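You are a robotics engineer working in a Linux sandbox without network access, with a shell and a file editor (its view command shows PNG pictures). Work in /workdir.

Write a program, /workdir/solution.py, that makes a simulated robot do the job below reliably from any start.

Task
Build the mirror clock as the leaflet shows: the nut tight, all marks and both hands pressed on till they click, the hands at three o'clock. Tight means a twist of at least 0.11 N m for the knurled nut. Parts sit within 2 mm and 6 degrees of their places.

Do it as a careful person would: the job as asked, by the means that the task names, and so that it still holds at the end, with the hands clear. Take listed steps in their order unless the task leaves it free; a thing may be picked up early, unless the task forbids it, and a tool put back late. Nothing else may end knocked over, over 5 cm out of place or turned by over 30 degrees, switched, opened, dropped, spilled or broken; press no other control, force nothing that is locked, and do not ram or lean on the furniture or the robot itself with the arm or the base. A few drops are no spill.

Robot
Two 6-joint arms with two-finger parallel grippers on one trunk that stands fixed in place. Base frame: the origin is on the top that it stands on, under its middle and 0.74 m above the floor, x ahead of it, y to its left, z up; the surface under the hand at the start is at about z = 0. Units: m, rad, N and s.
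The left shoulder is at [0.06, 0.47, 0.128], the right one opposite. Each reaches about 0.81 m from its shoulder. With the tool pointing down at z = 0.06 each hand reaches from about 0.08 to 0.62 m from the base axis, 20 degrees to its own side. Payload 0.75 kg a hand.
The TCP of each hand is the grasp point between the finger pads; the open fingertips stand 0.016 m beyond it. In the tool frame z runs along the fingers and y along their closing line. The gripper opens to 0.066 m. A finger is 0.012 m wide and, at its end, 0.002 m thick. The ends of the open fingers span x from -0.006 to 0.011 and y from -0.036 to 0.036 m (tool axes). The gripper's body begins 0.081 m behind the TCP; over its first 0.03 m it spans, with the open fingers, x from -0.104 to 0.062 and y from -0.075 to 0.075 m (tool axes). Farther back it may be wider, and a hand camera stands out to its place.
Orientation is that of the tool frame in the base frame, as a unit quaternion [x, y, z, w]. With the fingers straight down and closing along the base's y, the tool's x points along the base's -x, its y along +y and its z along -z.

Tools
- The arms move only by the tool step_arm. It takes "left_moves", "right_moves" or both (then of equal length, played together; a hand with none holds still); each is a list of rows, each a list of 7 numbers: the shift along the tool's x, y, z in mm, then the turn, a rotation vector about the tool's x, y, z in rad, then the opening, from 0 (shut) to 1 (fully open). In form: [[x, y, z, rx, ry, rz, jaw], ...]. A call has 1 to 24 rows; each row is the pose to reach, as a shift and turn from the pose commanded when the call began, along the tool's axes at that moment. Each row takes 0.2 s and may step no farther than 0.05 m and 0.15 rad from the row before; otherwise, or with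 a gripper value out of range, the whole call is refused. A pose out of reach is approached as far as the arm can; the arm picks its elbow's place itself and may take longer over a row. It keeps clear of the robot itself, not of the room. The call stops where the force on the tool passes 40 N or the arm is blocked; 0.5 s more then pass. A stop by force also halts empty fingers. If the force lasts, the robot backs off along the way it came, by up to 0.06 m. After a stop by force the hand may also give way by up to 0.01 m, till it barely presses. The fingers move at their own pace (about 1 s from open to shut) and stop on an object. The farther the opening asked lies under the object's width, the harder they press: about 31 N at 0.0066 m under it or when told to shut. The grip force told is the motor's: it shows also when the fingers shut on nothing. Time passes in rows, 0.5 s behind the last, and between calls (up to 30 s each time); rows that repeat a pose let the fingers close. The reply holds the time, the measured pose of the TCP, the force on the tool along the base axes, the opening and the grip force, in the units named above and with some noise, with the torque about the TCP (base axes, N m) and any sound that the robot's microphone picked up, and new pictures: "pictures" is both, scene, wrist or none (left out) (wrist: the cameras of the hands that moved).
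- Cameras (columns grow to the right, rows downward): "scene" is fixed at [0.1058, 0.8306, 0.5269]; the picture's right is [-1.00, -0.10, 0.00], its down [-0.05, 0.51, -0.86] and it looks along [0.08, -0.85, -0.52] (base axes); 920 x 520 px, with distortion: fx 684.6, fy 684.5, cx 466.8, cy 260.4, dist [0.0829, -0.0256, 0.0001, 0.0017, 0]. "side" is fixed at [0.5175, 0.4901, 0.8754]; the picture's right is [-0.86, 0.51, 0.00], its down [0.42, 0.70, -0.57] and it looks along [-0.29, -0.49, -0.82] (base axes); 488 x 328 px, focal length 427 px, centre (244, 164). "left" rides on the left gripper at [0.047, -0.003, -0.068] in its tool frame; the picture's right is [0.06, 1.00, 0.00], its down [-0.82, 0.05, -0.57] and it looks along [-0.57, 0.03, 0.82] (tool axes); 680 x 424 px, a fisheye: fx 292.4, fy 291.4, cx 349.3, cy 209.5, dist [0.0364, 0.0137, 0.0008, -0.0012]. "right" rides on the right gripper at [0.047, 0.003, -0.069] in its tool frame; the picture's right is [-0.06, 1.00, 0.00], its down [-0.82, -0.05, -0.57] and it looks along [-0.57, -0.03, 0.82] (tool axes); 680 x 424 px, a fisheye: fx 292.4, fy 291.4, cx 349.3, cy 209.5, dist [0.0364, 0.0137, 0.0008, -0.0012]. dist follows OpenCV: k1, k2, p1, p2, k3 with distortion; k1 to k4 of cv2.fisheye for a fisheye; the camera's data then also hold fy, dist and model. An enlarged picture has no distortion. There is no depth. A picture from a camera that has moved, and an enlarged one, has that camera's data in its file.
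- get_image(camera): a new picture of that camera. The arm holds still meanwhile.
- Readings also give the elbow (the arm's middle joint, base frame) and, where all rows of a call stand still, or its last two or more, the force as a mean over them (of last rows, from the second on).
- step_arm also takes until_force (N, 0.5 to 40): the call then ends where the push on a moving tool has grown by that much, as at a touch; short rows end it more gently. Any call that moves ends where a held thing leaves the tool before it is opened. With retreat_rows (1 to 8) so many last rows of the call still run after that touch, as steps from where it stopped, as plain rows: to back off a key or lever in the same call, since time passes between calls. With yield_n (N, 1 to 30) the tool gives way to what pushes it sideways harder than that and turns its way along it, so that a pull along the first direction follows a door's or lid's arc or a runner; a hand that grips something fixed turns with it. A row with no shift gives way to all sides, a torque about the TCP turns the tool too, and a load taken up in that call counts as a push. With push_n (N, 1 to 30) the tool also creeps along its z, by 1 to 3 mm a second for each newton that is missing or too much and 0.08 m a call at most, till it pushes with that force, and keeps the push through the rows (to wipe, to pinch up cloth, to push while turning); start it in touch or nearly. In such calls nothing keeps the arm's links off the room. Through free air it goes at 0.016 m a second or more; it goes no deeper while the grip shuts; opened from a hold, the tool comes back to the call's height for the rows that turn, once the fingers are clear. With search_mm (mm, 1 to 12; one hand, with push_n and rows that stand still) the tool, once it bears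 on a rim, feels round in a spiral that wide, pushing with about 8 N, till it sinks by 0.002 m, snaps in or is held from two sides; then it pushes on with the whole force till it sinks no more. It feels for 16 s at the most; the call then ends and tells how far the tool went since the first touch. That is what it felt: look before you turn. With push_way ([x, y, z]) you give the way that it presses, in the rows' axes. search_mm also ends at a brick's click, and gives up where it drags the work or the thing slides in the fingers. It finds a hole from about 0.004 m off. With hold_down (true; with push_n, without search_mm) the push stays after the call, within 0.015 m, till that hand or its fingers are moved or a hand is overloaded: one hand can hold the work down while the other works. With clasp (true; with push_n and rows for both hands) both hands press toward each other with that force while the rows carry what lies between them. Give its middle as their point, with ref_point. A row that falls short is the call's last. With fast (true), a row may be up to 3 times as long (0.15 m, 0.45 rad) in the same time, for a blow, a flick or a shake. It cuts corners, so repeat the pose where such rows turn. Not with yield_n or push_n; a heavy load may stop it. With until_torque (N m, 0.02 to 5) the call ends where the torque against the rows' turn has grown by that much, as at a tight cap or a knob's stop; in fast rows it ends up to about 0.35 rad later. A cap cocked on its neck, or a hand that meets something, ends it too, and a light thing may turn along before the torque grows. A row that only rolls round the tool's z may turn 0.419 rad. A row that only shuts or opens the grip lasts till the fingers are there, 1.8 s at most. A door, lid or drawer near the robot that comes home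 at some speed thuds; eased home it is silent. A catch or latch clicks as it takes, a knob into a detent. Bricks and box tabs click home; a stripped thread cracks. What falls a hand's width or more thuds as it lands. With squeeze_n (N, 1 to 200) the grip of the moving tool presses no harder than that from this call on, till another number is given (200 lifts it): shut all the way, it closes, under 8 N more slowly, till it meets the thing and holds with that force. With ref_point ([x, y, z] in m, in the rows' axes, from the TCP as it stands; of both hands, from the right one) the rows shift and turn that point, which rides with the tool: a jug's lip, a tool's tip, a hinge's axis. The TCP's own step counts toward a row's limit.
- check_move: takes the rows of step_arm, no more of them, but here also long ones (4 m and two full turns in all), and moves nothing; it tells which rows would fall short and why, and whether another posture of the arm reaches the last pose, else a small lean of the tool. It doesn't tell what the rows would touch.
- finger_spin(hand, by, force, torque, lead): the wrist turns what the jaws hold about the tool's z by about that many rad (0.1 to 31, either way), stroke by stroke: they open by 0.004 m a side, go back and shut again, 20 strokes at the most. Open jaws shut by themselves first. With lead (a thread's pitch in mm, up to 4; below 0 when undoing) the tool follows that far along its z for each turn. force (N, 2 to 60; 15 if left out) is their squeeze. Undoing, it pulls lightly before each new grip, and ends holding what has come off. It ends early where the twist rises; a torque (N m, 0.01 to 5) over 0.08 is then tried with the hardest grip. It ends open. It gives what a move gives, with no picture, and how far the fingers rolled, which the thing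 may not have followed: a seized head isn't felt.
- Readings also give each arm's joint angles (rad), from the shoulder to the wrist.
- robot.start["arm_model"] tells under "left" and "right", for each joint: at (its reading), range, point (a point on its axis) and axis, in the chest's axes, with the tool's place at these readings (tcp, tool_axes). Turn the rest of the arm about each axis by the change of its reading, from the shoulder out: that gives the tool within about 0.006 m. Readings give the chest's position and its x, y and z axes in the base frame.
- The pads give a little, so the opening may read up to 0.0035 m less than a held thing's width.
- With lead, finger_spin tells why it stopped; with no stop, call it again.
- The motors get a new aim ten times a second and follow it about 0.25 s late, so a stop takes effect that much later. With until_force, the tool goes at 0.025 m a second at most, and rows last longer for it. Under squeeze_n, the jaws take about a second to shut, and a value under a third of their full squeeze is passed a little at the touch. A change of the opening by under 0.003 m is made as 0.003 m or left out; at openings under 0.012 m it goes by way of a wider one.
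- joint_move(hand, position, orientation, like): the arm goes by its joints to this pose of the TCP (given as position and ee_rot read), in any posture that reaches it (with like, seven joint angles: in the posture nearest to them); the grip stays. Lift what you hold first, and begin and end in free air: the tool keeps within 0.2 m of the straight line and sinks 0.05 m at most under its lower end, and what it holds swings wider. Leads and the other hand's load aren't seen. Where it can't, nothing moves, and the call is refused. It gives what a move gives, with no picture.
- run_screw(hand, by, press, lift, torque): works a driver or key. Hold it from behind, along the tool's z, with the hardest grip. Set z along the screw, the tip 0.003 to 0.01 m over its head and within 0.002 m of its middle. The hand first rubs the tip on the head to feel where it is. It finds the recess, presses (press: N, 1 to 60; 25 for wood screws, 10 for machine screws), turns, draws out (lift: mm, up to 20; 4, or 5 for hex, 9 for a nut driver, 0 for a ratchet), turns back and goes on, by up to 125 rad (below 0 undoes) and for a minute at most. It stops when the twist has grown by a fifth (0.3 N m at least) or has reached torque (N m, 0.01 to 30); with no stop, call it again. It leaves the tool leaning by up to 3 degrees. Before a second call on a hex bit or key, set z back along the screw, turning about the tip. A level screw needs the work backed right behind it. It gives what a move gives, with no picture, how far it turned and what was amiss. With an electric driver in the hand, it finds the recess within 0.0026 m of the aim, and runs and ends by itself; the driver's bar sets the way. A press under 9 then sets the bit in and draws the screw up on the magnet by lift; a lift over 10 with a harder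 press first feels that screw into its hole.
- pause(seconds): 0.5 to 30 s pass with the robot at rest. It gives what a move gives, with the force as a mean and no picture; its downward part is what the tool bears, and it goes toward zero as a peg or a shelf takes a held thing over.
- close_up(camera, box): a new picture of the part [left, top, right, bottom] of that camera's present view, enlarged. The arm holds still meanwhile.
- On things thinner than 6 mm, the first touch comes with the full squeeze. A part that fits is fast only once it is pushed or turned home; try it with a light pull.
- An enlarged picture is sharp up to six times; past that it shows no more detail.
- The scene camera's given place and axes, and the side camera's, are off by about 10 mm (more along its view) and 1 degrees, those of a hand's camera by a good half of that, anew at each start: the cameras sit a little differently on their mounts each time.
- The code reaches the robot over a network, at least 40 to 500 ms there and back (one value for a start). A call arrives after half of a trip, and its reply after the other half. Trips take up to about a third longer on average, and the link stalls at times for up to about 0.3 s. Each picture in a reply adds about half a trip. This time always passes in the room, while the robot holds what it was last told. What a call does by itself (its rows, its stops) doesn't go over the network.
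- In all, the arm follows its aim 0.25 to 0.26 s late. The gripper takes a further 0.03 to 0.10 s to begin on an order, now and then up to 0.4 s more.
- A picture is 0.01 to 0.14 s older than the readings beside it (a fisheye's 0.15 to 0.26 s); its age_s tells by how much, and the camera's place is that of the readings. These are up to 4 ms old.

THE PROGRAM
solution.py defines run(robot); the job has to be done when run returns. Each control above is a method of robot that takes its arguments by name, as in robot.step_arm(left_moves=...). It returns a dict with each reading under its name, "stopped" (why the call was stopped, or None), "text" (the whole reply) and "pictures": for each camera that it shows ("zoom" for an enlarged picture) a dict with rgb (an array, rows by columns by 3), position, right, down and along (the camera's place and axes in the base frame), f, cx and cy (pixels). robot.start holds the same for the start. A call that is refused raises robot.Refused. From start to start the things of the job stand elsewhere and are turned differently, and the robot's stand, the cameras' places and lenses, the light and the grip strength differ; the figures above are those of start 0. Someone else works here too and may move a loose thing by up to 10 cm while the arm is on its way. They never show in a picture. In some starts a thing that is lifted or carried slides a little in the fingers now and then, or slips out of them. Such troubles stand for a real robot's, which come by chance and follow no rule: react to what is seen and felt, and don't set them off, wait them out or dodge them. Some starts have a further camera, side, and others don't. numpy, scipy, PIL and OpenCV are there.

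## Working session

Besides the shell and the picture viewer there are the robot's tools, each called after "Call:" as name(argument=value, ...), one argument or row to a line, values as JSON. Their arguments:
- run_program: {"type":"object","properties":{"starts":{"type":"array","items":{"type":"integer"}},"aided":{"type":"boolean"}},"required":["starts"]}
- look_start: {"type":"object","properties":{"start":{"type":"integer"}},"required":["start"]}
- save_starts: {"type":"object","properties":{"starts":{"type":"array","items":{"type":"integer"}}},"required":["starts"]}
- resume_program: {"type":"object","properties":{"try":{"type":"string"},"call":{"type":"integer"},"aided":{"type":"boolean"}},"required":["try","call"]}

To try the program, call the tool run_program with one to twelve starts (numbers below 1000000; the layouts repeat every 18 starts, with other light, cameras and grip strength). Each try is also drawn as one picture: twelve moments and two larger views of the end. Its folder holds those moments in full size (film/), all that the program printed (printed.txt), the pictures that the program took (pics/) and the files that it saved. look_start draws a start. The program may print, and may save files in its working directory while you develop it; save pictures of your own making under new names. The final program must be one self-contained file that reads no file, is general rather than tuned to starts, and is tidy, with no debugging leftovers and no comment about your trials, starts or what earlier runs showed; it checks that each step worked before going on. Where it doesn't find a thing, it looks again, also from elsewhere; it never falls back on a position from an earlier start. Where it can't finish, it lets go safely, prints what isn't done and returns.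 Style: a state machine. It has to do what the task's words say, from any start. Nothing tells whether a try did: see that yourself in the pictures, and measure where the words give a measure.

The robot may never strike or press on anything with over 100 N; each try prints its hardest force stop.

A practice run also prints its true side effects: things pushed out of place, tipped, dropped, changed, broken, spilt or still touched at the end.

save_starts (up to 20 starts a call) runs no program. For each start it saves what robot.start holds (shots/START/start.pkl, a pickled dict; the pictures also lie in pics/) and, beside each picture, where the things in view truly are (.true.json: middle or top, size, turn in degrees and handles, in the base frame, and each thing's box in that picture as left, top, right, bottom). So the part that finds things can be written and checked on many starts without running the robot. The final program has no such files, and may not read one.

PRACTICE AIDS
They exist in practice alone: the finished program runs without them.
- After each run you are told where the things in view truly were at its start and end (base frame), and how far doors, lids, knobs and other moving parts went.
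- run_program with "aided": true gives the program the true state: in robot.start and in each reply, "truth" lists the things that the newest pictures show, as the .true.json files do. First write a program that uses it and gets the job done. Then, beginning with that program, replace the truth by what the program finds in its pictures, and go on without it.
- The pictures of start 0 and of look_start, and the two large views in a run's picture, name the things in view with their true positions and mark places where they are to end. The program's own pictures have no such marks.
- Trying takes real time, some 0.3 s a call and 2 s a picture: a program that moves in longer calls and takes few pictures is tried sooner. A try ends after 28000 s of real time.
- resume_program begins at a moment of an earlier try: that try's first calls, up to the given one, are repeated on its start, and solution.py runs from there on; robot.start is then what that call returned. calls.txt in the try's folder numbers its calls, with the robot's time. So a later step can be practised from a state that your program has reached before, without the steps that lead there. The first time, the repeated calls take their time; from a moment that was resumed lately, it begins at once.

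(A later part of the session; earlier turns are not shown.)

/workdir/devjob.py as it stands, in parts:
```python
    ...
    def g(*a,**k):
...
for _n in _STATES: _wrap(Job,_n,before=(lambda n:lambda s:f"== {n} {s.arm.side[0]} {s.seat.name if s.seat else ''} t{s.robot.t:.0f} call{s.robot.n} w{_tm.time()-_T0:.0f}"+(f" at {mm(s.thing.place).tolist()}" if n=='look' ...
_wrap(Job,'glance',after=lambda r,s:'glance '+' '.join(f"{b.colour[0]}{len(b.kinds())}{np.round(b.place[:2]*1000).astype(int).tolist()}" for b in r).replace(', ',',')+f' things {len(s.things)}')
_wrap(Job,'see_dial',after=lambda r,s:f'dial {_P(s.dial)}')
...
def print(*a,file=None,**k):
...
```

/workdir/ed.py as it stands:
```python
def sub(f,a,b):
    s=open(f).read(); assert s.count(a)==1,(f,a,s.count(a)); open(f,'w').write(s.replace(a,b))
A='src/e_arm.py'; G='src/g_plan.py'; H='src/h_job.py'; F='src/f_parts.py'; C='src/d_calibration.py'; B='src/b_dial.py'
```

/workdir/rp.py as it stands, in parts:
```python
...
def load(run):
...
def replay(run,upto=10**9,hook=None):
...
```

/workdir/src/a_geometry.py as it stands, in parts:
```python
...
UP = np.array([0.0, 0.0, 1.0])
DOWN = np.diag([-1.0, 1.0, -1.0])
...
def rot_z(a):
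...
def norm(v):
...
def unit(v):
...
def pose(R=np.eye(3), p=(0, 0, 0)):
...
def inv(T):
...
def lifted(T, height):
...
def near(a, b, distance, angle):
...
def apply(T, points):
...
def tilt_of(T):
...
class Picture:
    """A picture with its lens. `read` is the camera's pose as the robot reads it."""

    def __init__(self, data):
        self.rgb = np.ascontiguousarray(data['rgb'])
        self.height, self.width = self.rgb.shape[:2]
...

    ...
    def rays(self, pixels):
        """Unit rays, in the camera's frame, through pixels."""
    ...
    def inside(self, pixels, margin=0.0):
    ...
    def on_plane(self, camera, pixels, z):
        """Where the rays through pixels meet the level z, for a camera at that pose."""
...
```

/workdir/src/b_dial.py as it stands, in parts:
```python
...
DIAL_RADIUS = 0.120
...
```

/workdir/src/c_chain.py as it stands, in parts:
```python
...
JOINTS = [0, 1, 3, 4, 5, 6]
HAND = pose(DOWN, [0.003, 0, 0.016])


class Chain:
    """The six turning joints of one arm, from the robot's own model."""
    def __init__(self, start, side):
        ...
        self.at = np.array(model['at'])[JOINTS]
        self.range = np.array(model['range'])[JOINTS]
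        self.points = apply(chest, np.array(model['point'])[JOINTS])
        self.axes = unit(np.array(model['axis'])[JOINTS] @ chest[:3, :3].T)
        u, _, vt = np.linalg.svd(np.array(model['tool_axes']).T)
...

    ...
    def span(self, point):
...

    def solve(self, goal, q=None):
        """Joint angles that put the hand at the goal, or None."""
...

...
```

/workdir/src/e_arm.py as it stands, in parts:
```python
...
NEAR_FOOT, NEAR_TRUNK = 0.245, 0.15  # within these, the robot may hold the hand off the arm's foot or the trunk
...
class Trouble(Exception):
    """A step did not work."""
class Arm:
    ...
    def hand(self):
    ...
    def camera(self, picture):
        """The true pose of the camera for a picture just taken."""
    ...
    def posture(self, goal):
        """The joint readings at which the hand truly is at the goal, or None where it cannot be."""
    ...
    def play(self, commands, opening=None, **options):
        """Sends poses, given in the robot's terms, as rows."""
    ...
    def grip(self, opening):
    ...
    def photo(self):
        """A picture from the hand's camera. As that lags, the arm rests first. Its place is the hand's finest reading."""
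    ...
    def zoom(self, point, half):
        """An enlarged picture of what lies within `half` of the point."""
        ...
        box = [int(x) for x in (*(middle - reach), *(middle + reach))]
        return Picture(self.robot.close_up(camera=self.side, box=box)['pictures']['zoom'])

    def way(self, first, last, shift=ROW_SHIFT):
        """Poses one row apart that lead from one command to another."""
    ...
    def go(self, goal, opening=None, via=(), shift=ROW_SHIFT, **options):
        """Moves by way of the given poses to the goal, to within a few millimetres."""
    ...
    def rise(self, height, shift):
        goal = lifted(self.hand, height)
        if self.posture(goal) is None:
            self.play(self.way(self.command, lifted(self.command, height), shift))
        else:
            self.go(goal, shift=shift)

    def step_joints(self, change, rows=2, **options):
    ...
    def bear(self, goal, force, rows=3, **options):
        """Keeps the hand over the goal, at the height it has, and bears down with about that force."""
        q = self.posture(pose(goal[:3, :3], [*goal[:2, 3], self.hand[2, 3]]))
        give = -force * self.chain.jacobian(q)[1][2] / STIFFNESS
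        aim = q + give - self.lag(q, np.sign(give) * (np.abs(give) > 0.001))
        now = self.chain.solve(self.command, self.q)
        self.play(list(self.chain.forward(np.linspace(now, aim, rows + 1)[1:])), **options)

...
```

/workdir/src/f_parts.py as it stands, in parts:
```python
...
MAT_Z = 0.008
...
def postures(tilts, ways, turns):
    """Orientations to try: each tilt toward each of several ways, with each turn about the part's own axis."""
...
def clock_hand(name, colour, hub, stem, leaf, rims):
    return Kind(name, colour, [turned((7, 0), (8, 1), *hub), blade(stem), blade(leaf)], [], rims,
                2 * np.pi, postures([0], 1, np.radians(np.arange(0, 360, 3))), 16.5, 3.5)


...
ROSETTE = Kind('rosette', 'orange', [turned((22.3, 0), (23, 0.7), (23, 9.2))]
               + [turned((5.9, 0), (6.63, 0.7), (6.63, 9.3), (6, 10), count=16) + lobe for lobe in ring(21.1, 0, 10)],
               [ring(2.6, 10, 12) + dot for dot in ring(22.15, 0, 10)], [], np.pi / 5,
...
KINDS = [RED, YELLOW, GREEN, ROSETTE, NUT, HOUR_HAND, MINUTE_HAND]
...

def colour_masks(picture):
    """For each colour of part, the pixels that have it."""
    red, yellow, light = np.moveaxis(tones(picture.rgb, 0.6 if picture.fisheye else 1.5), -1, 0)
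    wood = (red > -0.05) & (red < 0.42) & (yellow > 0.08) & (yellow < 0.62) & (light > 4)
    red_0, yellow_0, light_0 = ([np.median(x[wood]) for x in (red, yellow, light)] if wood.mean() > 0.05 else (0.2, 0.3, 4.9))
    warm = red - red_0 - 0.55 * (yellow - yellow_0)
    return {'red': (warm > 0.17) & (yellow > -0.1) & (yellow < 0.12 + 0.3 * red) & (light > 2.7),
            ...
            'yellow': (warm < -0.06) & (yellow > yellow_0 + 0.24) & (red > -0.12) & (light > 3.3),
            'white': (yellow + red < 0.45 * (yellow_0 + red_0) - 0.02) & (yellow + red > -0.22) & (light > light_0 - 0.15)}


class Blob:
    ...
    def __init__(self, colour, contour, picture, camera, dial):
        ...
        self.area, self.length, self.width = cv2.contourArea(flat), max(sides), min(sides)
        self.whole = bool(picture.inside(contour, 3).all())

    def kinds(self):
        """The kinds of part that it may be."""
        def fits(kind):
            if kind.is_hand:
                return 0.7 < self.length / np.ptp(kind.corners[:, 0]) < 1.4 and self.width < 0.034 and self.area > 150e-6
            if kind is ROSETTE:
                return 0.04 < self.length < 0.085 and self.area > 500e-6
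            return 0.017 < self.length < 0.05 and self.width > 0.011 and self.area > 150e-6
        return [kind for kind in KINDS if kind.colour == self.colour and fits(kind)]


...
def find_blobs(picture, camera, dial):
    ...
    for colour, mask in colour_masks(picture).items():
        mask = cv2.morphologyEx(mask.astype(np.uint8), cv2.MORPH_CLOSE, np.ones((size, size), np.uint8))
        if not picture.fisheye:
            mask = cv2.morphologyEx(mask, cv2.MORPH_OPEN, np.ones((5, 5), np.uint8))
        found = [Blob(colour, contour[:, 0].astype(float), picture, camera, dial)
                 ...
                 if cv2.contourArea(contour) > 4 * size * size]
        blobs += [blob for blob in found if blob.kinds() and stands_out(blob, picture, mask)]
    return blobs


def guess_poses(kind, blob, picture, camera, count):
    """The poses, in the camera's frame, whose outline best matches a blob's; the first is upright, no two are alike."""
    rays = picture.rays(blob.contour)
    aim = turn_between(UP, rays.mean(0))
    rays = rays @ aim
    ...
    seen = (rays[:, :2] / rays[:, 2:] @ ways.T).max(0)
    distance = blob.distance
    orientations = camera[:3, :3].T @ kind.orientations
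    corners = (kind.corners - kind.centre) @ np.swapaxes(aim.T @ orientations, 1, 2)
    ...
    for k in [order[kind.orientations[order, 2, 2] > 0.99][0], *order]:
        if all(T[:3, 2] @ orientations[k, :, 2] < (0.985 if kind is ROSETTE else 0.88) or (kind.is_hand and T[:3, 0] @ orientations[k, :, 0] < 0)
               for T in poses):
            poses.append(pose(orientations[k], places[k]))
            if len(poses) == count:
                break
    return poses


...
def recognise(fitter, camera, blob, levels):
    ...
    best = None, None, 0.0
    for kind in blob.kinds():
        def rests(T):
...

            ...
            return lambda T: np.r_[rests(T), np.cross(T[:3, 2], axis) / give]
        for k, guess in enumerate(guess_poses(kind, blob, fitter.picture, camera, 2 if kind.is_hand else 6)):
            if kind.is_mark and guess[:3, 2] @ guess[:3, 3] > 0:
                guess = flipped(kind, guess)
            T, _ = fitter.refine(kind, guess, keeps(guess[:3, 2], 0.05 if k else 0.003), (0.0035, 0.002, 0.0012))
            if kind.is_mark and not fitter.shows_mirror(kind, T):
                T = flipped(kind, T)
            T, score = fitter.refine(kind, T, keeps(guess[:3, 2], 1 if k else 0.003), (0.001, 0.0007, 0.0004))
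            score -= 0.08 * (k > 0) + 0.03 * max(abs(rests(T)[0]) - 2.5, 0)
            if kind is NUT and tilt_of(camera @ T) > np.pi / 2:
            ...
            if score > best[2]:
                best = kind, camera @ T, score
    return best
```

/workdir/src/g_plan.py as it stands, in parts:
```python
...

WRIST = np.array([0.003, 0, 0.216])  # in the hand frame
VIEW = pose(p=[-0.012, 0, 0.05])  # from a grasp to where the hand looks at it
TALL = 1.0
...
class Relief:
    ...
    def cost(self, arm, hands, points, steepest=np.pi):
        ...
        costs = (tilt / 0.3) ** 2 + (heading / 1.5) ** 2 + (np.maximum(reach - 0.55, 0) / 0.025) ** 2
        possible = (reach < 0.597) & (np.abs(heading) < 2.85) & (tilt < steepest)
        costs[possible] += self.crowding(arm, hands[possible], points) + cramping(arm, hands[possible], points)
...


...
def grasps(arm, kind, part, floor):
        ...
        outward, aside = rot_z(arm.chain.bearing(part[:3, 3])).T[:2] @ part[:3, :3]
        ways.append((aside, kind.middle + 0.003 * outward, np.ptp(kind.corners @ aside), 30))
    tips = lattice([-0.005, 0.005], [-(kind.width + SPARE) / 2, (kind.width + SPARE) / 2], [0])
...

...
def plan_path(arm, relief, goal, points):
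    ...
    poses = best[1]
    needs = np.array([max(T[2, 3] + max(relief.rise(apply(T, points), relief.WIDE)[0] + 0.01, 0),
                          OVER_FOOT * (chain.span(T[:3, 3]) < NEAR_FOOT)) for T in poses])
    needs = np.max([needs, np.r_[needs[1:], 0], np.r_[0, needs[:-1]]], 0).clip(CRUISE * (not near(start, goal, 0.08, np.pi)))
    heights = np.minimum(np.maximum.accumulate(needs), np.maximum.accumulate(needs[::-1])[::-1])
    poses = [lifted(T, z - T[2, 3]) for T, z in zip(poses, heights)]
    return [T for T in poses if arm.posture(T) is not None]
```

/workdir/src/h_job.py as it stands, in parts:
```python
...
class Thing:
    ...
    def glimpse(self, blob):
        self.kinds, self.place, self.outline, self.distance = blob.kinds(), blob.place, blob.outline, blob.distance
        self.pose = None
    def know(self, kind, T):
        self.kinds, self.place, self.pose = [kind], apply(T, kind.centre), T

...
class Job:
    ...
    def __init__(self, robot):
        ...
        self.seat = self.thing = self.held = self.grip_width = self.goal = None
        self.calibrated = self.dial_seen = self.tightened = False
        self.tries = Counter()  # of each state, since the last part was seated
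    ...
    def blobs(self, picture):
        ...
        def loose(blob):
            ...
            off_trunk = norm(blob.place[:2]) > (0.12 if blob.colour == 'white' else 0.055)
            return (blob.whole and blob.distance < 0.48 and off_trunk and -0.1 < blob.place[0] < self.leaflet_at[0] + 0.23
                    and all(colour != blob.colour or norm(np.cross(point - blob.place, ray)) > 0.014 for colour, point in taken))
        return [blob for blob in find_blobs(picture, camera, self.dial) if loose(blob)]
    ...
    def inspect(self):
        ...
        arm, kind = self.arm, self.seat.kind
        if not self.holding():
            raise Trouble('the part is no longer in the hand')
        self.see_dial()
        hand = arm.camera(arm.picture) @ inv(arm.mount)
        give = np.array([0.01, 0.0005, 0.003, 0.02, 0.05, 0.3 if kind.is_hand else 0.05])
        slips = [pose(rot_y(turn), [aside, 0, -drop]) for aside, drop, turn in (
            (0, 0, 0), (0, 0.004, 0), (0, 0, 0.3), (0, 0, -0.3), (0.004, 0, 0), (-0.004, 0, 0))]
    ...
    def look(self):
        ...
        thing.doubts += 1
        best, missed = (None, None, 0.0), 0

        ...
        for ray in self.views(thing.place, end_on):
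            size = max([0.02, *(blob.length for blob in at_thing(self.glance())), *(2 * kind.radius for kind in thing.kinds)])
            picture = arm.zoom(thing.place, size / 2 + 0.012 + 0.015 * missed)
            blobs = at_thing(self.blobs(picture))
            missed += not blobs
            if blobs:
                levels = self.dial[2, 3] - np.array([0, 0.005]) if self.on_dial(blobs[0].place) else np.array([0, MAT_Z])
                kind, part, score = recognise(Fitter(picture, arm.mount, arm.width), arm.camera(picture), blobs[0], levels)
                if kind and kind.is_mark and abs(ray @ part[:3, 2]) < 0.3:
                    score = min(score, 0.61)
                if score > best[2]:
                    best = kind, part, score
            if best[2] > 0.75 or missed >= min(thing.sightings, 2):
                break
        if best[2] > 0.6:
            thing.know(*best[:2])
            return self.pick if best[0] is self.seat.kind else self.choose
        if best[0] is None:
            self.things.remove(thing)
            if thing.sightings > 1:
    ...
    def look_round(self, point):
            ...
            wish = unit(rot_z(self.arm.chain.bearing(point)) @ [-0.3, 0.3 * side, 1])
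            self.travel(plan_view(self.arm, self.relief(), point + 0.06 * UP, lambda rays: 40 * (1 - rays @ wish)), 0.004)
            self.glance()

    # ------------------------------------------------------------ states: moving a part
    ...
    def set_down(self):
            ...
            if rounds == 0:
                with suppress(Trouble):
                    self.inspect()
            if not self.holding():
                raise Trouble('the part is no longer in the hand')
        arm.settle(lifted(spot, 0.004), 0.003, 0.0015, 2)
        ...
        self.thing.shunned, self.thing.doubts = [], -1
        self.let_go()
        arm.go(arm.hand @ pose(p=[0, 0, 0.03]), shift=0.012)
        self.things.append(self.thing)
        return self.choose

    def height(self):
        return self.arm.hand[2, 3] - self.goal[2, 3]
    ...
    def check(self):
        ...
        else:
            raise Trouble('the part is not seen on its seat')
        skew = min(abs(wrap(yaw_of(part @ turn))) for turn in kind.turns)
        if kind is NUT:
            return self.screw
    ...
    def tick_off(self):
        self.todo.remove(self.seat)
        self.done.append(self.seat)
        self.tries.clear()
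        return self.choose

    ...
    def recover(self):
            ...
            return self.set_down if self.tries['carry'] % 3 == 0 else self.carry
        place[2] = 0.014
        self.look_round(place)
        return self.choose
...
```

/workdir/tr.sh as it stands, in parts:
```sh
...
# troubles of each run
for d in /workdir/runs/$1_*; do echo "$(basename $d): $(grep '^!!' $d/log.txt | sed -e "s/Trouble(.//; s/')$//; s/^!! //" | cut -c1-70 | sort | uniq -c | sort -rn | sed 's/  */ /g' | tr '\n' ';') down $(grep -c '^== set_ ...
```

```bash
cd /workdir && cat > /tmp/e1.py <<'E'
import sys; sys.path.insert(0,'/workdir')
from ed import *
K='src/c_chain.py'; AG='src/a_geometry.py'
# --- reach
sub(G,"WRIST = np.array([0.003, 0, 0.216])  # in the hand frame\n","")
sub(K,"HAND = pose(DOWN, [0.003, 0, 0.016])\n","HAND = pose(DOWN, [0.003, 0, 0.016])\nWRIST = np.array([0.003, 0, 0.216])\nREACH = 0.597  # from the shoulder to the wrist, with the elbow still a little bent\n")
sub(K,"        self.range = np.array(model['range'])[JOINTS]\n","        self.range = np.array(model['range'])[JOINTS]\n        self.range[2, 0] = 0.3\n")
sub(K,"""    def solve(self, goal, q=None):""",'''    def within_reach(self, hand):
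        """The pose, drawn in toward the shoulder as far as the arm needs."""
        wrist = apply(hand, WRIST) - self.shoulder
        excess = norm(wrist[:2]) - np.sqrt(max(REACH ** 2 - wrist[2] ** 2, 0))
        return pose(p=-max(excess, 0) * unit(wrist * [1, 1, 0])) @ hand

    def solve(self, goal, q=None):''')
sub(G,"possible = (reach < 0.597)","possible = (reach < REACH)")
sub(G,"""    needs = np.array([max(T[2, 3] + max(relief.rise(apply(T, points), relief.WIDE)[0] + 0.01, 0),
                          OVER_FOOT * (chain.span(T[:3, 3]) < NEAR_FOOT)) for T in poses])
    needs = np.max([needs, np.r_[needs[1:], 0], np.r_[0, needs[:-1]]], 0).clip(CRUISE * (not near(start, goal, 0.08, np.pi)))
    heights = np.minimum(np.maximum.accumulate(needs), np.maximum.accumulate(needs[::-1])[::-1])
    poses = [lifted(T, z - T[2, 3]) for T, z in zip(poses, heights)]
    return""","""    for spread in (True, False):
        needs = np.array([max(T[2, 3] + max(relief.rise(apply(T, points), relief.WIDE)[0] + 0.01, 0),
                              OVER_FOOT * (chain.span(T[:3, 3]) < NEAR_FOOT)) for T in poses])
        if spread:
            needs = np.max([needs, np.r_[needs[1:], 0], np.r_[0, needs[:-1]]], 0).clip(CRUISE * (not near(start, goal, 0.08, np.pi)))
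        heights = np.minimum(np.maximum.accumulate(needs), np.maximum.accumulate(needs[::-1])[::-1])
        poses = [chain.within_reach(lifted(T, z - T[2, 3])) for T, z in zip(poses, heights)]
    return""")
sub(A,"""        goal = lifted(self.hand, height)
        if self.posture(goal) is None:
            self.play(self.way(self.command, lifted(self.command, height), shift))
        else:
            self.go(goal, shift=shift)
""","""        poses = [self.chain.within_reach(lifted(self.hand, z)) for z in sorted({min(height, 0.03), height})]
        if any(self.posture(T) is None for T in poses):
            self.play(self.way(self.command, self.chain.within_reach(lifted(self.command, height)), shift))
        else:
            self.go(poses[-1], via=poses[:-1], shift=shift)
""")
sub(A,"""        q = self.posture(pose(goal[:3, :3], [*goal[:2, 3], self.hand[2, 3]]))
""","""        q = self.posture(pose(goal[:3, :3], [*goal[:2, 3], self.hand[2, 3]]))
        if q is None:
            raise Trouble('a pose is out of reach')
""")
sub(H,"""            self.travel(plan_view(self.arm, self.relief(), point + 0.06 * UP, lambda rays: 40 * (1 - rays @ wish)), 0.004)
            self.glance()
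""","""            with suppress(Trouble):
                self.travel(plan_view(self.arm, self.relief(), point + 0.06 * UP, lambda rays: 40 * (1 - rays @ wish)), 0.004)
                self.glance()
""")
# --- last resort grasp
sub(G,"        ways.append((aside, kind.middle + 0.003 * outward, np.ptp(kind.corners @ aside), 30))",
      "        ways += [(aside, kind.middle + shift * outward, np.ptp(kind.corners @ aside), 15 + 5000 * shift) for shift in (0.003, 0.006)]")
# --- colour reference
sub(AG,'''    """A picture with its lens. `read` is the camera's pose as the robot reads it."""

    def __init__(self, data):
''','''    """A picture with its lens. `read` is the camera's pose as the robot reads it; `whole` is what it was enlarged from."""

    def __init__(self, data, whole=None):
        self.whole = whole or self
''')
sub(A,"box=box)['pictures']['zoom'])","box=box)['pictures']['zoom'], whole)")
sub(F,'''def colour_masks(picture):
    """For each colour of part, the pixels that have it."""
    red, yellow, light = np.moveaxis(tones(picture.rgb, 0.6 if picture.fisheye else 1.5), -1, 0)
    wood = (red > -0.05) & (red < 0.42) & (yellow > 0.08) & (yellow < 0.62) & (light > 4)
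    red_0, yellow_0, light_0 = ([np.median(x[wood]) for x in (red, yellow, light)] if wood.mean() > 0.05 else (0.2, 0.3, 4.9))
''','''def table_tones(picture):
    red, yellow, light = np.moveaxis(tones(picture.rgb, 0.6), -1, 0)
    wood = (red > -0.05) & (red < 0.42) & (yellow > 0.08) & (yellow < 0.62) & (light > 4)
    return [np.median(x[wood]) for x in (red, yellow, light)] if wood.mean() > 0.05 else (0.2, 0.3, 4.9)


def colour_masks(picture):
    """For each colour of part, the pixels that have it."""
    red, yellow, light = np.moveaxis(tones(picture.rgb, 0.6 if picture.fisheye else 1.5), -1, 0)
    red_0, yellow_0, light_0 = table_tones(picture.whole)
''')
# --- blobs as clues
sub(F,'''        self.whole = bool(picture.inside(contour, 3).all())

    def kinds(self):
        """The kinds of part that it may be."""
        def fits(kind):
            if kind.is_hand:
                return 0.7 < self.length / np.ptp(kind.corners[:, 0]) < 1.4 and self.width < 0.034 and self.area > 150e-6
            if kind is ROSETTE:
                return 0.04 < self.length < 0.085 and self.area > 500e-6
            return 0.017 < self.length < 0.05 and self.width > 0.011 and self.area > 150e-6
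        return [kind for kind in KINDS if kind.colour == self.colour and fits(kind)]
''','''        self.uncut = bool(picture.inside(contour, 3).all())
        self.kinds = [kind for kind in KINDS if kind.colour == colour and self.may_be(kind)]

    def may_be(self, kind):
        if kind.is_hand:
            return 0.7 < self.length / np.ptp(kind.corners[:, 0]) < 1.4 and self.width < 0.034 and self.area > 150e-6
        if kind is ROSETTE:
            return 0.04 < self.length < 0.085 and self.area > 500e-6
        return 0.017 < self.length < 0.05 and self.width > 0.011 and self.area > 150e-6
''')
sub(F,"if blob.kinds() and stands_out","if blob.kinds and stands_out")
sub(F,"for kind in blob.kinds():","for kind in blob.kinds:")
sub(F,'''def guess_poses(kind, blob, picture, camera, count):''','''def guess_poses(kind, blob, camera, count):''')
sub(F,"    rays = picture.rays(blob.contour)\n","    rays = unit(apply(inv(camera), blob.outline))\n")
sub(F,"    distance = blob.distance\n","    distance = norm(blob.place - camera[:3, 3])\n")
sub(F,"guess_poses(kind, blob, fitter.picture, camera,","guess_poses(kind, blob, camera,")
sub(F,'''        mask = cv2.morphologyEx(mask.astype(np.uint8), cv2.MORPH_CLOSE, np.ones((size, size), np.uint8))
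        if not picture.fisheye:
''','''        mask = mask.astype(np.uint8)
        if colour == 'white' and not picture.fisheye:  # without the dots and lines on the dial
            line = 1 + 2 * int(0.0013 * picture.f[0] / norm(picture.on_plane(camera, picture.c, dial[2, 3]) - camera[:3, 3]))
            mask = cv2.morphologyEx(mask, cv2.MORPH_OPEN, cv2.getStructuringElement(cv2.MORPH_ELLIPSE, (line, line)))
        mask = cv2.morphologyEx(mask, cv2.MORPH_CLOSE, np.ones((size, size), np.uint8))
        if not picture.fisheye:
''')
sub(H,"blob.kinds(), blob.place","blob.kinds, blob.place")
sub(H,"self.kinds, self.place, self.pose = [kind], apply(T, kind.centre), T","self.kinds, self.place, self.outline, self.pose = [kind], apply(T, kind.centre), apply(T, kind.corners), T")
sub(H,"""            return (blob.whole and blob.distance < 0.48 and off_trunk and -0.1 < blob.place[0] < self.leaflet_at[0] + 0.23
""","""            ahead, aside, _ = blob.place - self.leaflet_at
            off_leaflet = ahead < (0.205 if abs(aside) < 0.23 else 0.25)
            return (blob.uncut and blob.distance < 0.48 and off_trunk and off_leaflet and blob.place[0] > -0.1
""")
sub(H,"""            size = max([0.02, *(blob.length for blob in at_thing(self.glance())), *(2 * kind.radius for kind in thing.kinds)])
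            picture = arm.zoom(thing.place, size / 2 + 0.012 + 0.015 * missed)
            blobs = at_thing(self.blobs(picture))
            missed += not blobs
            if blobs:
                levels = self.dial[2, 3] - np.array([0, 0.005]) if self.on_dial(blobs[0].place) else np.array([0, MAT_Z])
                kind, part, score = recognise(Fitter(picture, arm.mount, arm.width), arm.camera(picture), blobs[0], levels)
                if kind and kind.is_mark and abs(ray @ part[:3, 2]) < 0.3:
                    score = min(score, 0.61)
                if score > best[2]:
                    best = kind, part, score
            if best[2] > 0.75 or missed >= min(thing.sightings, 2):
                break
        if best[2] > 0.6:
            thing.know(*best[:2])
            return self.pick if best[0] is self.seat.kind else self.choose
        if best[0] is None:
""","""            blobs = at_thing(self.glance())
            size = max([0.02, *(blob.length for blob in blobs), *(2 * kind.radius for kind in thing.kinds)])
            picture = arm.zoom(thing.place, size / 2 + 0.012 + 0.015 * missed)
            fitter, blobs = Fitter(picture, arm.mount, arm.width), at_thing(self.blobs(picture))[:1] + blobs[:1]
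            sighted |= bool(blobs)
            for blob in blobs + [thing] * (thing.pose is not None):
                levels = self.dial[2, 3] - np.array([0, 0.005]) if self.on_dial(blob.place) else np.array([0, MAT_Z])
                kind, part, score = recognise(fitter, arm.camera(picture), blob, levels)
                if kind and kind.is_mark and abs(ray @ part[:3, 2]) < 0.3:
                    score = min(score, 0.61)
                if score > best[2]:
                    best = kind, part, score
                if score > 0.6:
                    break
            missed += best[2] < 0.45
            if best[2] > 0.75 or missed >= min(thing.sightings, 2):
                break
        if best[2] > 0.6:
            thing.know(*best[:2])
            return self.pick if best[0] is self.seat.kind else self.choose
        if not sighted:
""")
sub(H,"best, missed = (None, None, 0.0), 0","best, missed, sighted = (None, None, 0.0), 0, False")
# --- delivered
sub(H,"self.calibrated = self.dial_seen = self.tightened = False","self.calibrated = self.dial_seen = self.delivered = self.tightened = False")
sub(H,"""        self.let_go()
        arm.go(lifted(self.goal, self.height() + seat.kind.height""","""        self.let_go()
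        self.delivered = True
        arm.go(lifted(self.goal, self.height() + seat.kind.height""")
sub(H,"""        else:
            raise Trouble('the part is not seen on its seat')
""","""        else:
            self.delivered = False
            raise Trouble('the part is not seen on its seat')
""")
sub(H,"""        self.things.append(self.thing)
        return self.pick
""","""        self.things.append(self.thing)
        self.delivered = False
        return self.pick
""")
sub(H,"""        self.done.append(self.seat)
""","""        self.done.append(self.seat)
        self.delivered = False
""")
sub(H,"""        if not self.holding():
            self.held = None
            arm.grip(arm.width + SPARE)
        place""","""        if not self.holding():
            if self.held is not None and self.goal is not None and near(arm.hand, self.goal, 0.06, 0.3):
                self.delivered = True
            self.held = None
            arm.grip(arm.width + SPARE)
        place""")
sub(H,"""        place[2] = 0.014
""","""        if self.delivered:
            return self.check
        place[2] = 0.014
""")
E
python3 /tmp/e1.py; sed -i 's/len(b.kinds())/len(b.kinds)/' devjob.py; grep -n "picture.c" src/f_parts.py
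```

```text
146:            line = 1 + 2 * int(0.0013 * picture.f[0] / norm(picture.on_plane(camera, picture.c, dial[2, 3]) - camera[:3, 3]))
```

```bash
cd /workdir && python3 - <<'E'
from ed import *
sub(H,"""        self.delivered = False
        self.tries.clear()
""","""        self.goal, self.delivered, self.arm.clicked = None, False, False
        self.tries.clear()
""")
E
cat > caplook.py <<'E'
"""captures all look zooms of runs: my/looks_RUN.pkl"""
import rp,sys,pickle,time,numpy as np
for run in sys.argv[1:]:
    out=[]; st={'look':False}
    def hook(g,job):
        look=g['Job'].look
        def look2(s):
            st['look']=True
            try: return look(s)
            finally: st['look']=False
        look2.__name__='look'; g['Job'].look=look2
        zoom=g['Arm'].zoom
        def zoom2(a,point,half):
            whole=a.photo(); r=a.robot
            k=r.n
            while r.C[k][0]!='get_image': k-=1
            wd=list(r.C[k][2]['pictures'].values())[0]
            p=zoom(a,point,half)
            if st['look']:
                t=job.thing
                out.append(dict(n=r.n,whole=wd,zoom=r.last['pictures']['zoom'],camw=a.camera(whole),cam=a.camera(p),mount=a.mount,width=a.width,dial=job.dial,place=t.place.copy(),colour=t.colour,pose=t.pose,kinds=[k.name for k in t.kinds],old=None))
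            return p
        g['Arm'].zoom=zoom2
        rec=g['recognise']
        def rec2(*a):
            r=rec(*a); out[-1]['old']=(r[0].name if r[0] else None,r[1],r[2]); return r
        g['recognise']=rec2
    t=time.time()
    try: rp.replay(run,hook=hook)
    except AssertionError as e: print('diverged',e)
    pickle.dump(out,open(f'my/looks_{run}.pkl','wb')); print(run,len(out),time.time()-t,flush=True)
E
(OMP_NUM_THREADS=1 python3 caplook.py 016_start{20,29,18,19,23,24} > /tmp/c1.txt 2>&1 &) ; OMP_NUM_THREADS=1 timeout 560 python3 caplook.py 016_start{25,26,27,32,34} ; cat /tmp/c1.txt
```

```text
The clock is built.
016_start25 21 27.697802543640137
yellow mark at 1, carry: the dial is not in sight
The clock is built.
016_start26 22 28.745656490325928
The clock is built.
016_start27 18 28.230178356170654
minute hand, carry: the right arm was stopped (out of reach)
The clock is built.
016_start32 23 30.01979684829712
minute hand, insert: the part does not go in
The clock is built.
016_start34 28 33.0537793636322
rosette, insert: the left arm was stopped (stopped in row 1 (left hand): the held thing left the tool; the commanded pose is now the measured one)
Not done: rosette, nut, hour hand, minute hand
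016_start20 96 39.27378749847412
yellow mark at 5, pick: the part is out of reach
hour hand, look: the right arm was stopped (out of reach)
hour hand, recover: the right arm was stopped (out of reach)
hour hand, recover: the right arm was stopped (out of reach)
hour hand, recover: the right arm was stopped (out of reach)
hour hand, recover: the right arm was stopped (out of reach)
hour hand, recover: the right arm was stopped (out of reach)
hour hand, recover: the right arm was stopped (out of reach)
hour hand, recover: the right arm was stopped (out of reach)
hour hand, recover: the right arm was stopped (out of reach)
hour hand, recover: the right arm was stopped (out of reach)
hour hand, recover: the right arm was stopped (out of reach)
hour hand, recover: the right arm did not get there
hour hand, recover: the right arm was stopped (out of reach)
hour hand, give_up: the right arm was stopped (out of reach)
Not done: hour hand, minute hand
016_start29 43 37.38215661048889
The clock is built.
016_start18 20 33.698894739151
The clock is built.
016_start19 29 29.762155771255493
```

```bash
cd /workdir && cat /tmp/c1.txt | tail -4; cat > tlook.py <<'E'
import sys,glob,pickle,time,cv2,numpy as np
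exec(''.join(open(f).read() for f in sorted(glob.glob('/workdir/src/[a-y]_*.py'))))
BY={k.name:k for k in KINDS}
def pic(d,whole=None): return Picture(dict(d,rgb=cv2.imread(d['file'])[:,:,::-1]),whole)
def P(T): return None if T is None else f"{np.round(T[:3,3]*1000).astype(int).tolist()} t{np.degrees(tilt_of(T)):.0f}"
for run in sys.argv[1:]:
    L=pickle.load(open(f'my/looks_{run}.pkl','rb')); same=0
    for l in L[:45]:
        w=pic(l['whole']); z=pic(l['zoom'],w); dial=l['dial']
        def at(bl): return sorted((b for b in bl if b.uncut and b.colour==l['colour'] and norm(b.place-l['place'])<0.03),key=lambda b:norm(b.place-l['place']))[:1]
        bz,bw=at(find_blobs(z,l['cam'],dial)),at(find_blobs(w,l['camw'],dial))
        clues=[('z',b) for b in bz]+[('w',b) for b in bw]
        if l['pose'] is not None:
            class T_: pass
            t=T_(); k=BY[l['kinds'][0]]; t.kinds=[k]; t.place=apply(l['pose'],k.centre); t.outline=apply(l['pose'],k.corners); clues.append(('t',t))
        f=Fitter(z,l['mount'],l['width']); res=[]
        for tag,b in clues:
            ond=norm((b.place-dial[:3,3])[:2])<DIAL_RADIUS and b.place[2]>0.025
            r=recognise(f,l['cam'],b,dial[2,3]-np.array([0,.005]) if ond else np.array([0,MAT_Z])); res.append((tag,r))
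            if r[2]>0.6 and tag!='z': break
        o=l['old']
        ok=o and o[0] and all(r[0] and r[0].name==o[0] and r[2]>o[2]-0.08 and norm(apply(r[1],r[0].middle)-apply(o[1],r[0].middle))<0.002 and r[1][:3,2]@o[1][:3,2]>0.98 for _,r in res) and len(res)>=2
        if ok: same+=1
        else: print(run[-2:],l['n'],l['colour'],np.round(l['place']*1000).astype(int),'old',o and (o[0],round(o[2],2),P(o[1])),'|',[(t,r[0] and r[0].name,round(r[2],2),P(r[1])) for t,r in res],flush=True)
    print(run,'same',same,'of',len(L[:45]),flush=True)
E
(OMP_NUM_THREADS=1 python3 tlook.py 016_start{20,29,18,19} > /tmp/c1.txt 2>&1 &) ; OMP_NUM_THREADS=1 timeout 560 python3 tlook.py 016_start{25,26,27,32,34,24} | cut -c1-220; sleep 20; cut -c1-220 /tmp/c1.txt
```

```text
yellow mark at 1, carry: the dial is not in sight
yellow mark at 1, carry: the dial is not in sight
Not done: yellow mark at 1, yellow mark at 5, yellow mark at 7, yellow mark at 11, green mark at 2, green mark at 4, green mark at 8, green mark at 10, rosette, nut, hour hand, minute hand
016_start23 8 14.900583744049072
25 317 yellow [ 127 -361   13] old None | [('t', 'yellow mark', 0.13, '[130, -363, 24] t180')]
25 324 yellow [ 127 -361   13] old None | [('t', 'yellow mark', 0.18, '[137, -364, 25] t180')]
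25 502 yellow [ 398 -234   14] old None | [('w', 'minute hand', 0.94, '[364, -191, 9] t0')]
016_start25 same 18 of 21
26 407 green [254  68  49] old ('green mark', 0.87, '[261, 72, 49] t90') | [('z', 'green mark', 0.87, '[261, 72, 49] t90'), ('w', 'green mark', 0.81, '[246, 67, 47] t87')]
26 494 yellow [ 383 -182   14] old None | []
26 498 yellow [ 383 -182   14] old None | []
016_start26 same 19 of 22
27 465 yellow [281 158  43] old None | []
27 625 white [336 232  14] old ('hour hand', 0.9, '[367, 220, 9] t0') | [('z', 'hour hand', 0.9, '[367, 220, 9] t0'), ('w', 'hour hand', 0.46, '[364, 220, 3] t13')]
016_start27 same 16 of 18
32 75 red [ 330 -128   14] old None | []
32 79 red [ 330 -128   14] old None | []
32 143 red [242 127  43] old None | []
32 264 yellow [ 405 -121   14] old None | [('w', 'minute hand', 0.92, '[454, -161, 9] t0')]
32 268 yellow [ 405 -121   14] old None | []
016_start32 same 18 of 23
34 157 red [206 -40  52] old ('red mark', 0.57, '[214, -55, 49] t130') | [('z', 'red mark', 0.57, '[214, -55, 49] t130'), ('w', 'red mark', 0.87, '[216, -38, 49] t90')]
34 305 yellow [219  99  43] old None | []
34 309 yellow [219  99  43] old None | []
34 376 green [ 60 237  14] old None | []
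34 381 green [ 60 237  14] old None | []
34 564 yellow [ 340 -207   14] old None | []
34 568 yellow [ 340 -207   14] old None | []
016_start34 same 21 of 28
24 150 red [277 232  14] old ('red mark', 0.89, '[275, 234, 9] t0') | [('z', 'red mark', 0.89, '[275, 234, 9] t0'), ('w', 'red mark', 0.74, '[277, 234, 8] t5')]
24 380 yellow [ 348 -165   43] old None | []
24 384 yellow [ 403 -137   43] old None | []
24 393 yellow [ 46 126  10] old None | [('t', 'yellow mark', 0.03, '[47, 125, 16] t180')]
24 398 yellow [ 46 126  10] old None | [('t', 'yellow mark', 0.03, '[50, 127, 16] t180')]
016_start24 same 17 of 22
20 284 yellow [ 114 -340   14] old ('yellow mark', 0.79, '[121, -339, 12] t90') | [('z', 'yellow mark', 0.79, '[121, -339, 11] t90'), ('w', 'yellow mark', 0.79, '[105, -340, 12] t90')]
20 314 yellow [233 -64  48] old ('yellow mark', 0.81, '[241, -63, 48] t89') | [('z', 'yellow mark', 0.81, '[241, -63, 48] t89'), ('w', 'yellow mark', 0.8, '[226, -59, 48] t91')]
20 465 green [178 -92  43] old None | []
20 541 orange [264 -10  42] old None | [('z', 'rosette', 0.91, '[263, -11, 37] t0'), ('w', 'rosette', 0.91, '[263, -11, 37] t0')]
20 545 orange [262 -11  42] old None | [('w', 'rosette', 0.9, '[263, -12, 37] t0')]
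20 555 orange [264 -11  42] old None | [('z', 'rosette', 0.92, '[263, -11, 37] t0'), ('w', 'rosette', 0.92, '[263, -11, 37] t0')]
20 559 orange [262 -11  42] old None | [('w', 'rosette', 0.89, '[263, -12, 37] t0')]
20 569 orange [264 -10  42] old None | [('z', 'rosette', 0.93, '[263, -11, 37] t0'), ('w', 'rosette', 0.93, '[263, -11, 37] t0')]
20 573 orange [262 -11  42] old None | [('w', 'rosette', 0.9, '[263, -12, 37] t0')]
20 583 orange [264 -11  42] old None | [('z', 'rosette', 0.92, '[263, -11, 37] t0'), ('w', 'rosette', 0.93, '[263, -11, 37] t0')]
20 587 orange [264 -11  42] old None | [('w', 'rosette', 0.9, '[263, -12, 37] t0')]
20 597 orange [264 -10  42] old None | [('z', 'rosette', 0.91, '[263, -11, 37] t0'), ('w', 'rosette', 0.91, '[263, -11, 37] t0')]
20 601 orange [262 -11  42] old None | [('w', 'rosette', 0.9, '[263, -12, 37] t0')]
20 611 orange [264 -10  42] old None | [('z', 'rosette', 0.91, '[263, -11, 37] t0'), ('w', 'rosette', 0.91, '[263, -11, 37] t0')]
20 615 orange [265 -13  42] old None | [('w', 'rosette', 0.89, '[263, -12, 37] t0')]
20 625 orange [264 -10  42] old None | [('z', 'rosette', 0.92, '[263, -11, 37] t0'), ('w', 'rosette', 0.92, '[263, -11, 37] t0')]
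20 629 orange [264 -10  42] old None | [('w', 'rosette', 0.9, '[263, -12, 37] t0')]
20 639 orange [264 -10  42] old None | [('z', 'rosette', 0.93, '[263, -11, 37] t0'), ('w', 'rosette', 0.93, '[263, -11, 37] t0')]
20 643 orange [262 -11  42] old None | [('w', 'rosette', 0.9, '[263, -12, 37] t0')]
20 653 orange [264 -10  42] old None | [('z', 'rosette', 0.91, '[263, -11, 37] t0'), ('w', 'rosette', 0.91, '[263, -11, 37] t0')]
20 657 orange [262 -11  42] old None | [('w', 'rosette', 0.9, '[263, -12, 37] t0')]
20 667 orange [264 -10  42] old None | [('z', 'rosette', 0.85, '[263, -11, 37] t0'), ('w', 'rosette', 0.93, '[263, -11, 37] t0')]
20 671 orange [264 -10  42] old None | [('w', 'rosette', 0.9, '[263, -12, 37] t0')]
20 681 orange [264 -10  42] old None | [('z', 'rosette', 0.92, '[263, -11, 37] t0'), ('w', 'rosette', 0.92, '[263, -11, 37] t0')]
20 685 orange [262 -11  42] old None | [('w', 'rosette', 0.9, '[263, -12, 37] t0')]
20 695 orange [264 -10  42] old None | [('z', 'rosette', 0.92, '[263, -11, 37] t0'), ('w', 'rosette', 0.92, '[263, -11, 37] t0')]
20 699 orange [262 -11  42] old None | [('w', 'rosette', 0.9, '[263, -12, 37] t0')]
20 709 orange [264 -11  42] old None | [('z', 'rosette', 0.91, '[263, -11, 37] t0'), ('w', 'rosette', 0.91, '[263, -11, 37] t0')]
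20 713 orange [262 -11  42] old None | [('w', 'rosette', 0.89, '[263, -12, 37] t0')]
20 723 orange [264 -10  42] old None | [('z', 'rosette', 0.92, '[263, -11, 37] t0'), ('w', 'rosette', 0.92, '[263, -11, 37] t0')]
016_start20 same 15 of 45
29 264 yellow [ 388 -302   14] old None | []
29 268 yellow [ 388 -302   14] old None | []
29 280 yellow [ 174 -466   14] old ('yellow mark', 0.87, '[174, -458, 13] t90') | [('z', 'yellow mark', 0.87, '[176, -474, 13] t90'), ('w', 'yellow mark', 0.86, '[176, -474, 13] t90')]
29 396 yellow [ 354 -143   49] old ('yellow mark', 0.84, '[360, -147, 48] t87') | [('z', 'yellow mark', 0.83, '[360, -147, 48] t87'), ('w', 'yellow mark', 0.85, '[350, -135, 47] t93')]
29 645 orange [282 -69  42] old None | [('z', 'rosette', 0.91, '[281, -71, 38] t0'), ('w', 'rosette', 0.91, '[281, -71, 38] t0')]
29 684 yellow [ 394 -368   14] old None | []
29 688 yellow [ 394 -368   14] old None | []
29 868 white [321  90  14] old ('hour hand', 0.88, '[335, 61, 10] t0') | [('z', 'hour hand', 0.88, '[335, 61, 10] t0'), ('w', 'hour hand', 0.48, '[334, 63, 4] t13')]
29 897 white [273 -43  39] old None | [('z', 'hour hand', 0.86, '[272, -70, 38] t0'), ('t', 'hour hand', 0.86, '[272, -70, 38] t0')]
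29 901 white [273 -43  39] old None | [('z', 'hour hand', 0.78, '[273, -70, 37] t0'), ('t', 'hour hand', 0.78, '[273, -70, 37] t0')]
29 911 white [272 -46  42] old None | [('z', 'hour hand', 0.88, '[272, -69, 38] t0')]
29 915 white [272 -46  42] old None | [('z', 'hour hand', 0.73, '[273, -70, 38] t1')]
29 925 white [273 -45  42] old None | [('z', 'hour hand', 0.89, '[272, -70, 38] t0'), ('w', 'hour hand', 0.89, '[272, -70, 38] t0')]
29 929 white [273 -45  42] old None | [('z', 'hour hand', 0.73, '[273, -70, 39] t2')]
29 939 white [271 -46  42] old None | [('z', 'hour hand', 0.87, '[272, -69, 38] t0'), ('w', 'hour hand', 0.87, '[272, -69, 38] t0')]
29 943 white [271 -46  42] old None | [('z', 'hour hand', 0.77, '[273, -70, 37] t0')]
29 953 white [272 -46  42] old None | [('z', 'hour hand', 0.87, '[273, -69, 38] t0')]
29 957 white [272 -46  42] old None | [('z', 'hour hand', 0.78, '[273, -70, 37] t0')]
29 968 white [535 -18  14] old None | []
29 972 white [535 -18  14] old None | []
016_start29 same 23 of 43
016_start18 same 20 of 20
19 409 green [ 75 325  12] old None | [('t', 'green mark', 0.08, '[74, 325, 24] t180')]
19 414 green [ 75 325  12] old None | [('t', 'green mark', 0.06, '[75, 328, 16] t180')]
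19 491 yellow [ 327 -222   14] old None | [('w', 'minute hand', 0.93, '[293, -162, 7] t0')]
19 495 yellow [ 327 -222   14] old None | []
19 676 white [255 -27  43] old None | []
19 680 white [255 -27  43] old None | []
19 691 white [292 150  14] old ('hour hand', 0.42, '[314, 170, 11] t17') | [('z', 'hour hand', 0.42, '[314, 170, 10] t17')]
19 695 white [292 150  14] old ('hour hand', np.float64(0.41), '[317, 170, 5] t10') | []
19 700 white [299 157  14] old ('hour hand', 0.54, '[311, 169, 2] t0') | [('z', 'hour hand', 0.54, '[311, 169, 2] t0'), ('w', 'hour hand', np.float64(0.54), '[313, 170, 4] t0')]
19 764 yellow [ 167 -233   14] old None | []
19 768 yellow [ 167 -233   14] old None | []
016_start19 same 18 of 29
```

```bash
cd /workdir && cat > /tmp/v.py <<'E'
import sys,glob,pickle,time,cv2,numpy as np
exec(''.join(open(f).read() for f in sorted(glob.glob('/workdir/src/[a-y]_*.py'))))
def pic(d,whole=None): return Picture(dict(d,rgb=cv2.imread(d['file'])[:,:,::-1]),whole)
ims=[]
for run,n in [(26,407),(20,284),(20,314),(29,280),(29,396),(19,691),(19,695),(19,700)]:
    l=[l for l in pickle.load(open(f'my/looks_016_start{run}.pkl','rb')) if l['n']==n][0]
    ray=unit(l['cam'][:3,3]-l['place']); print(run,n,'ray.axis',round(ray@l['old'][1][:3,2],2))
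    w=pic(l['whole']); z=pic(l['zoom'],w); im=z.rgb[:,:,::-1].copy()
    for b in find_blobs(z,l['cam'],l['dial']): cv2.polylines(im,[b.contour.astype(np.int32)],True,(255,0,255),1)
    ims.append(cv2.resize(im,(400,400)))
cv2.imwrite('my/v.png',np.vstack([np.hstack(ims[:4]),np.hstack(ims[4:])]))
E
python3 /tmp/v.py
```

```text
26 407 ray.axis 0.11
20 284 ray.axis 0.12
20 314 ray.axis 0.15
29 280 ray.axis -0.01
29 396 ray.axis 0.07
19 691 ray.axis 0.93
19 695 ray.axis 0.76
19 700 ray.axis 0.85
```

View /workdir/my/v.png

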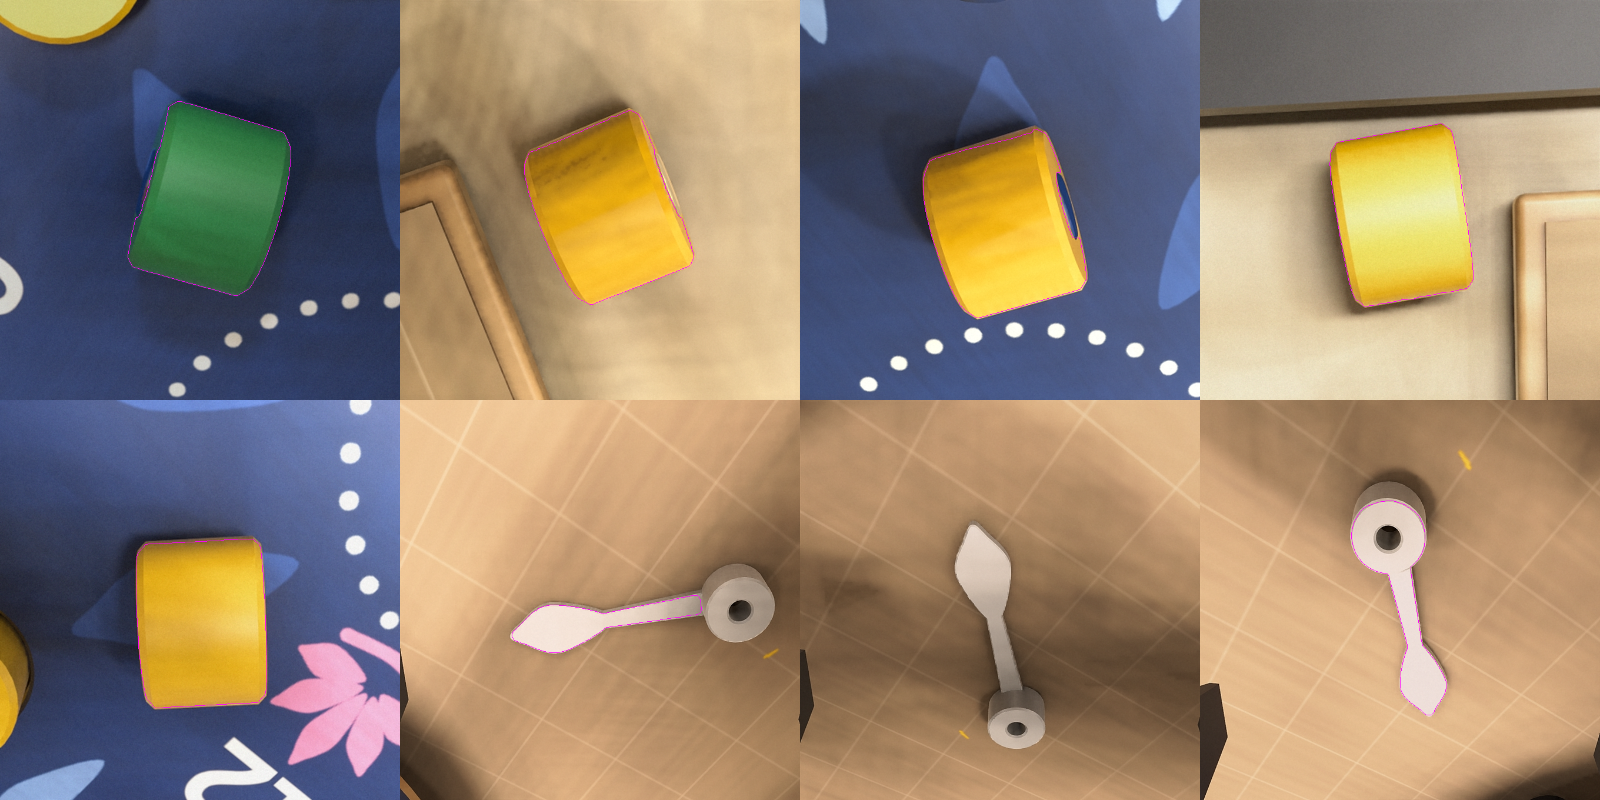

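```bash
cd /workdir && ls runs | sed 's/_start/ /' | awk '{a[$1]=a[$1]" "$2} END{for(k in a) print k,a[k]}' | sort | tail -8; python3 - <<'E'
from ed import *
sub(F,"""        if all(T[:3, 2] @ orientations[k, :, 2] < (0.985 if kind is ROSETTE else 0.88) or (kind.is_hand and T[:3, 0] @ orientations[k, :, 0] < 0)
               for T in poses):
            poses.append(pose(orientations[k], places[k]))
            if len(poses) == count:
                break
    return poses
""",'''        if all(T[:3, 2] @ orientations[k, :, 2] < (0.985 if kind is ROSETTE else 0.88) for T in poses):
            poses.append(pose(orientations[k], places[k]))
            if len(poses) == 6:
                break
    return [(T, k == 0) for k, T in enumerate(poses)]


def guess_hand(kind, blob, camera, levels):
    """Likewise for a hand, of which the blob may be only a piece: its point is at one end of that."""
    rays = blob.outline - camera[:3, 3]
    poses = []
    for level in levels:
        flat = camera[:3, 3] + rays * ((level + 0.002 - camera[2, 3]) / rays[:, 2:])
        axis = np.linalg.svd(flat - flat.mean(0), full_matrices=False)[2][0]
        for way in (axis, -axis):
            point = flat[np.argmax(flat @ way)]
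            blade = flat[np.linalg.norm(flat - point, axis=1) < 0.6 * kind.corners[:, 0].max()]
            way = unit(point - (blade.mean(0) + flat.mean(0)) / 2)
            poses.append(inv(camera) @ pose(rot_z(np.arctan2(way[1], way[0])), point) @ pose(p=[-kind.corners[:, 0].max(), 0, -0.002]))
    return [(T, level) for level in (True, False) for T in poses]
''')
sub(F,'''def guess_poses(kind, blob, camera, count):
    """The poses, in the camera's frame, whose outline best matches a blob's; the first is upright, no two are alike."""''',
'''def guess_poses(kind, blob, camera):
    """Poses in the camera's frame, no two alike, whose outline best matches a blob's; with each, whether it stands level."""''')
sub(F,"""        for k, guess in enumerate(guess_poses(kind, blob, camera, 2 if kind.is_hand else 6)):
""","""        for guess, level in guess_hand(kind, blob, camera, levels) if kind.is_hand else guess_poses(kind, blob, camera):
""")
sub(F,"0.05 if k else 0.003","0.003 if level else 0.05")
sub(F,"1 if k else 0.003","0.003 if level else 1")
sub(F,"0.08 * (k > 0)","0.08 * (not level)")
sub(F,"""                best = kind, camera @ T, score
    return best""","""                best = kind, camera @ T, score
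            if kind.is_hand and score > 0.8:
                break
    return best""")
sub(F,"levels = self" if False else "(light > light_0 - 0.15)}","(light > light_0 - (0.15 if picture.fisheye else 0.55))}")
sub(F,"2 * np.pi, postures([0], 1, np.radians(np.arange(0, 360, 3))), 16.5, 3.5)","2 * np.pi, None, 16.5, 3.5)")
sub(H,"np.array([0, MAT_Z])","np.array([MAT_Z, 0])")
E
sed -i 's/np.array(\[0,MAT_Z\])/np.array([MAT_Z,0])/' tlook.py
(OMP_NUM_THREADS=1 python3 caplook.py $(ls runs | grep '^015_' | head -6) > /tmp/c1.txt 2>&1 &) ; OMP_NUM_THREADS=1 timeout 500 python3 caplook.py $(ls runs | grep '^015_' | tail -n +7) 2>&1 | grep '^01'; sleep 20; grep '^01' /tmp/c1.txt
```

```text
009  0 12
010  0 11 12 15 4 5
011  12 15
012  12 15
013  18 19 20 21 22 23 25 26 29 31 32 34
014  0
015  0 4 5 7
016  18 19 20 23 24 25 26 27 29 31 32 34
015_start0 0 0.22044038772583008
015_start4 0 0.08957219123840332
015_start5 0 0.09042763710021973
015_start7 0 0.08193135261535645
```

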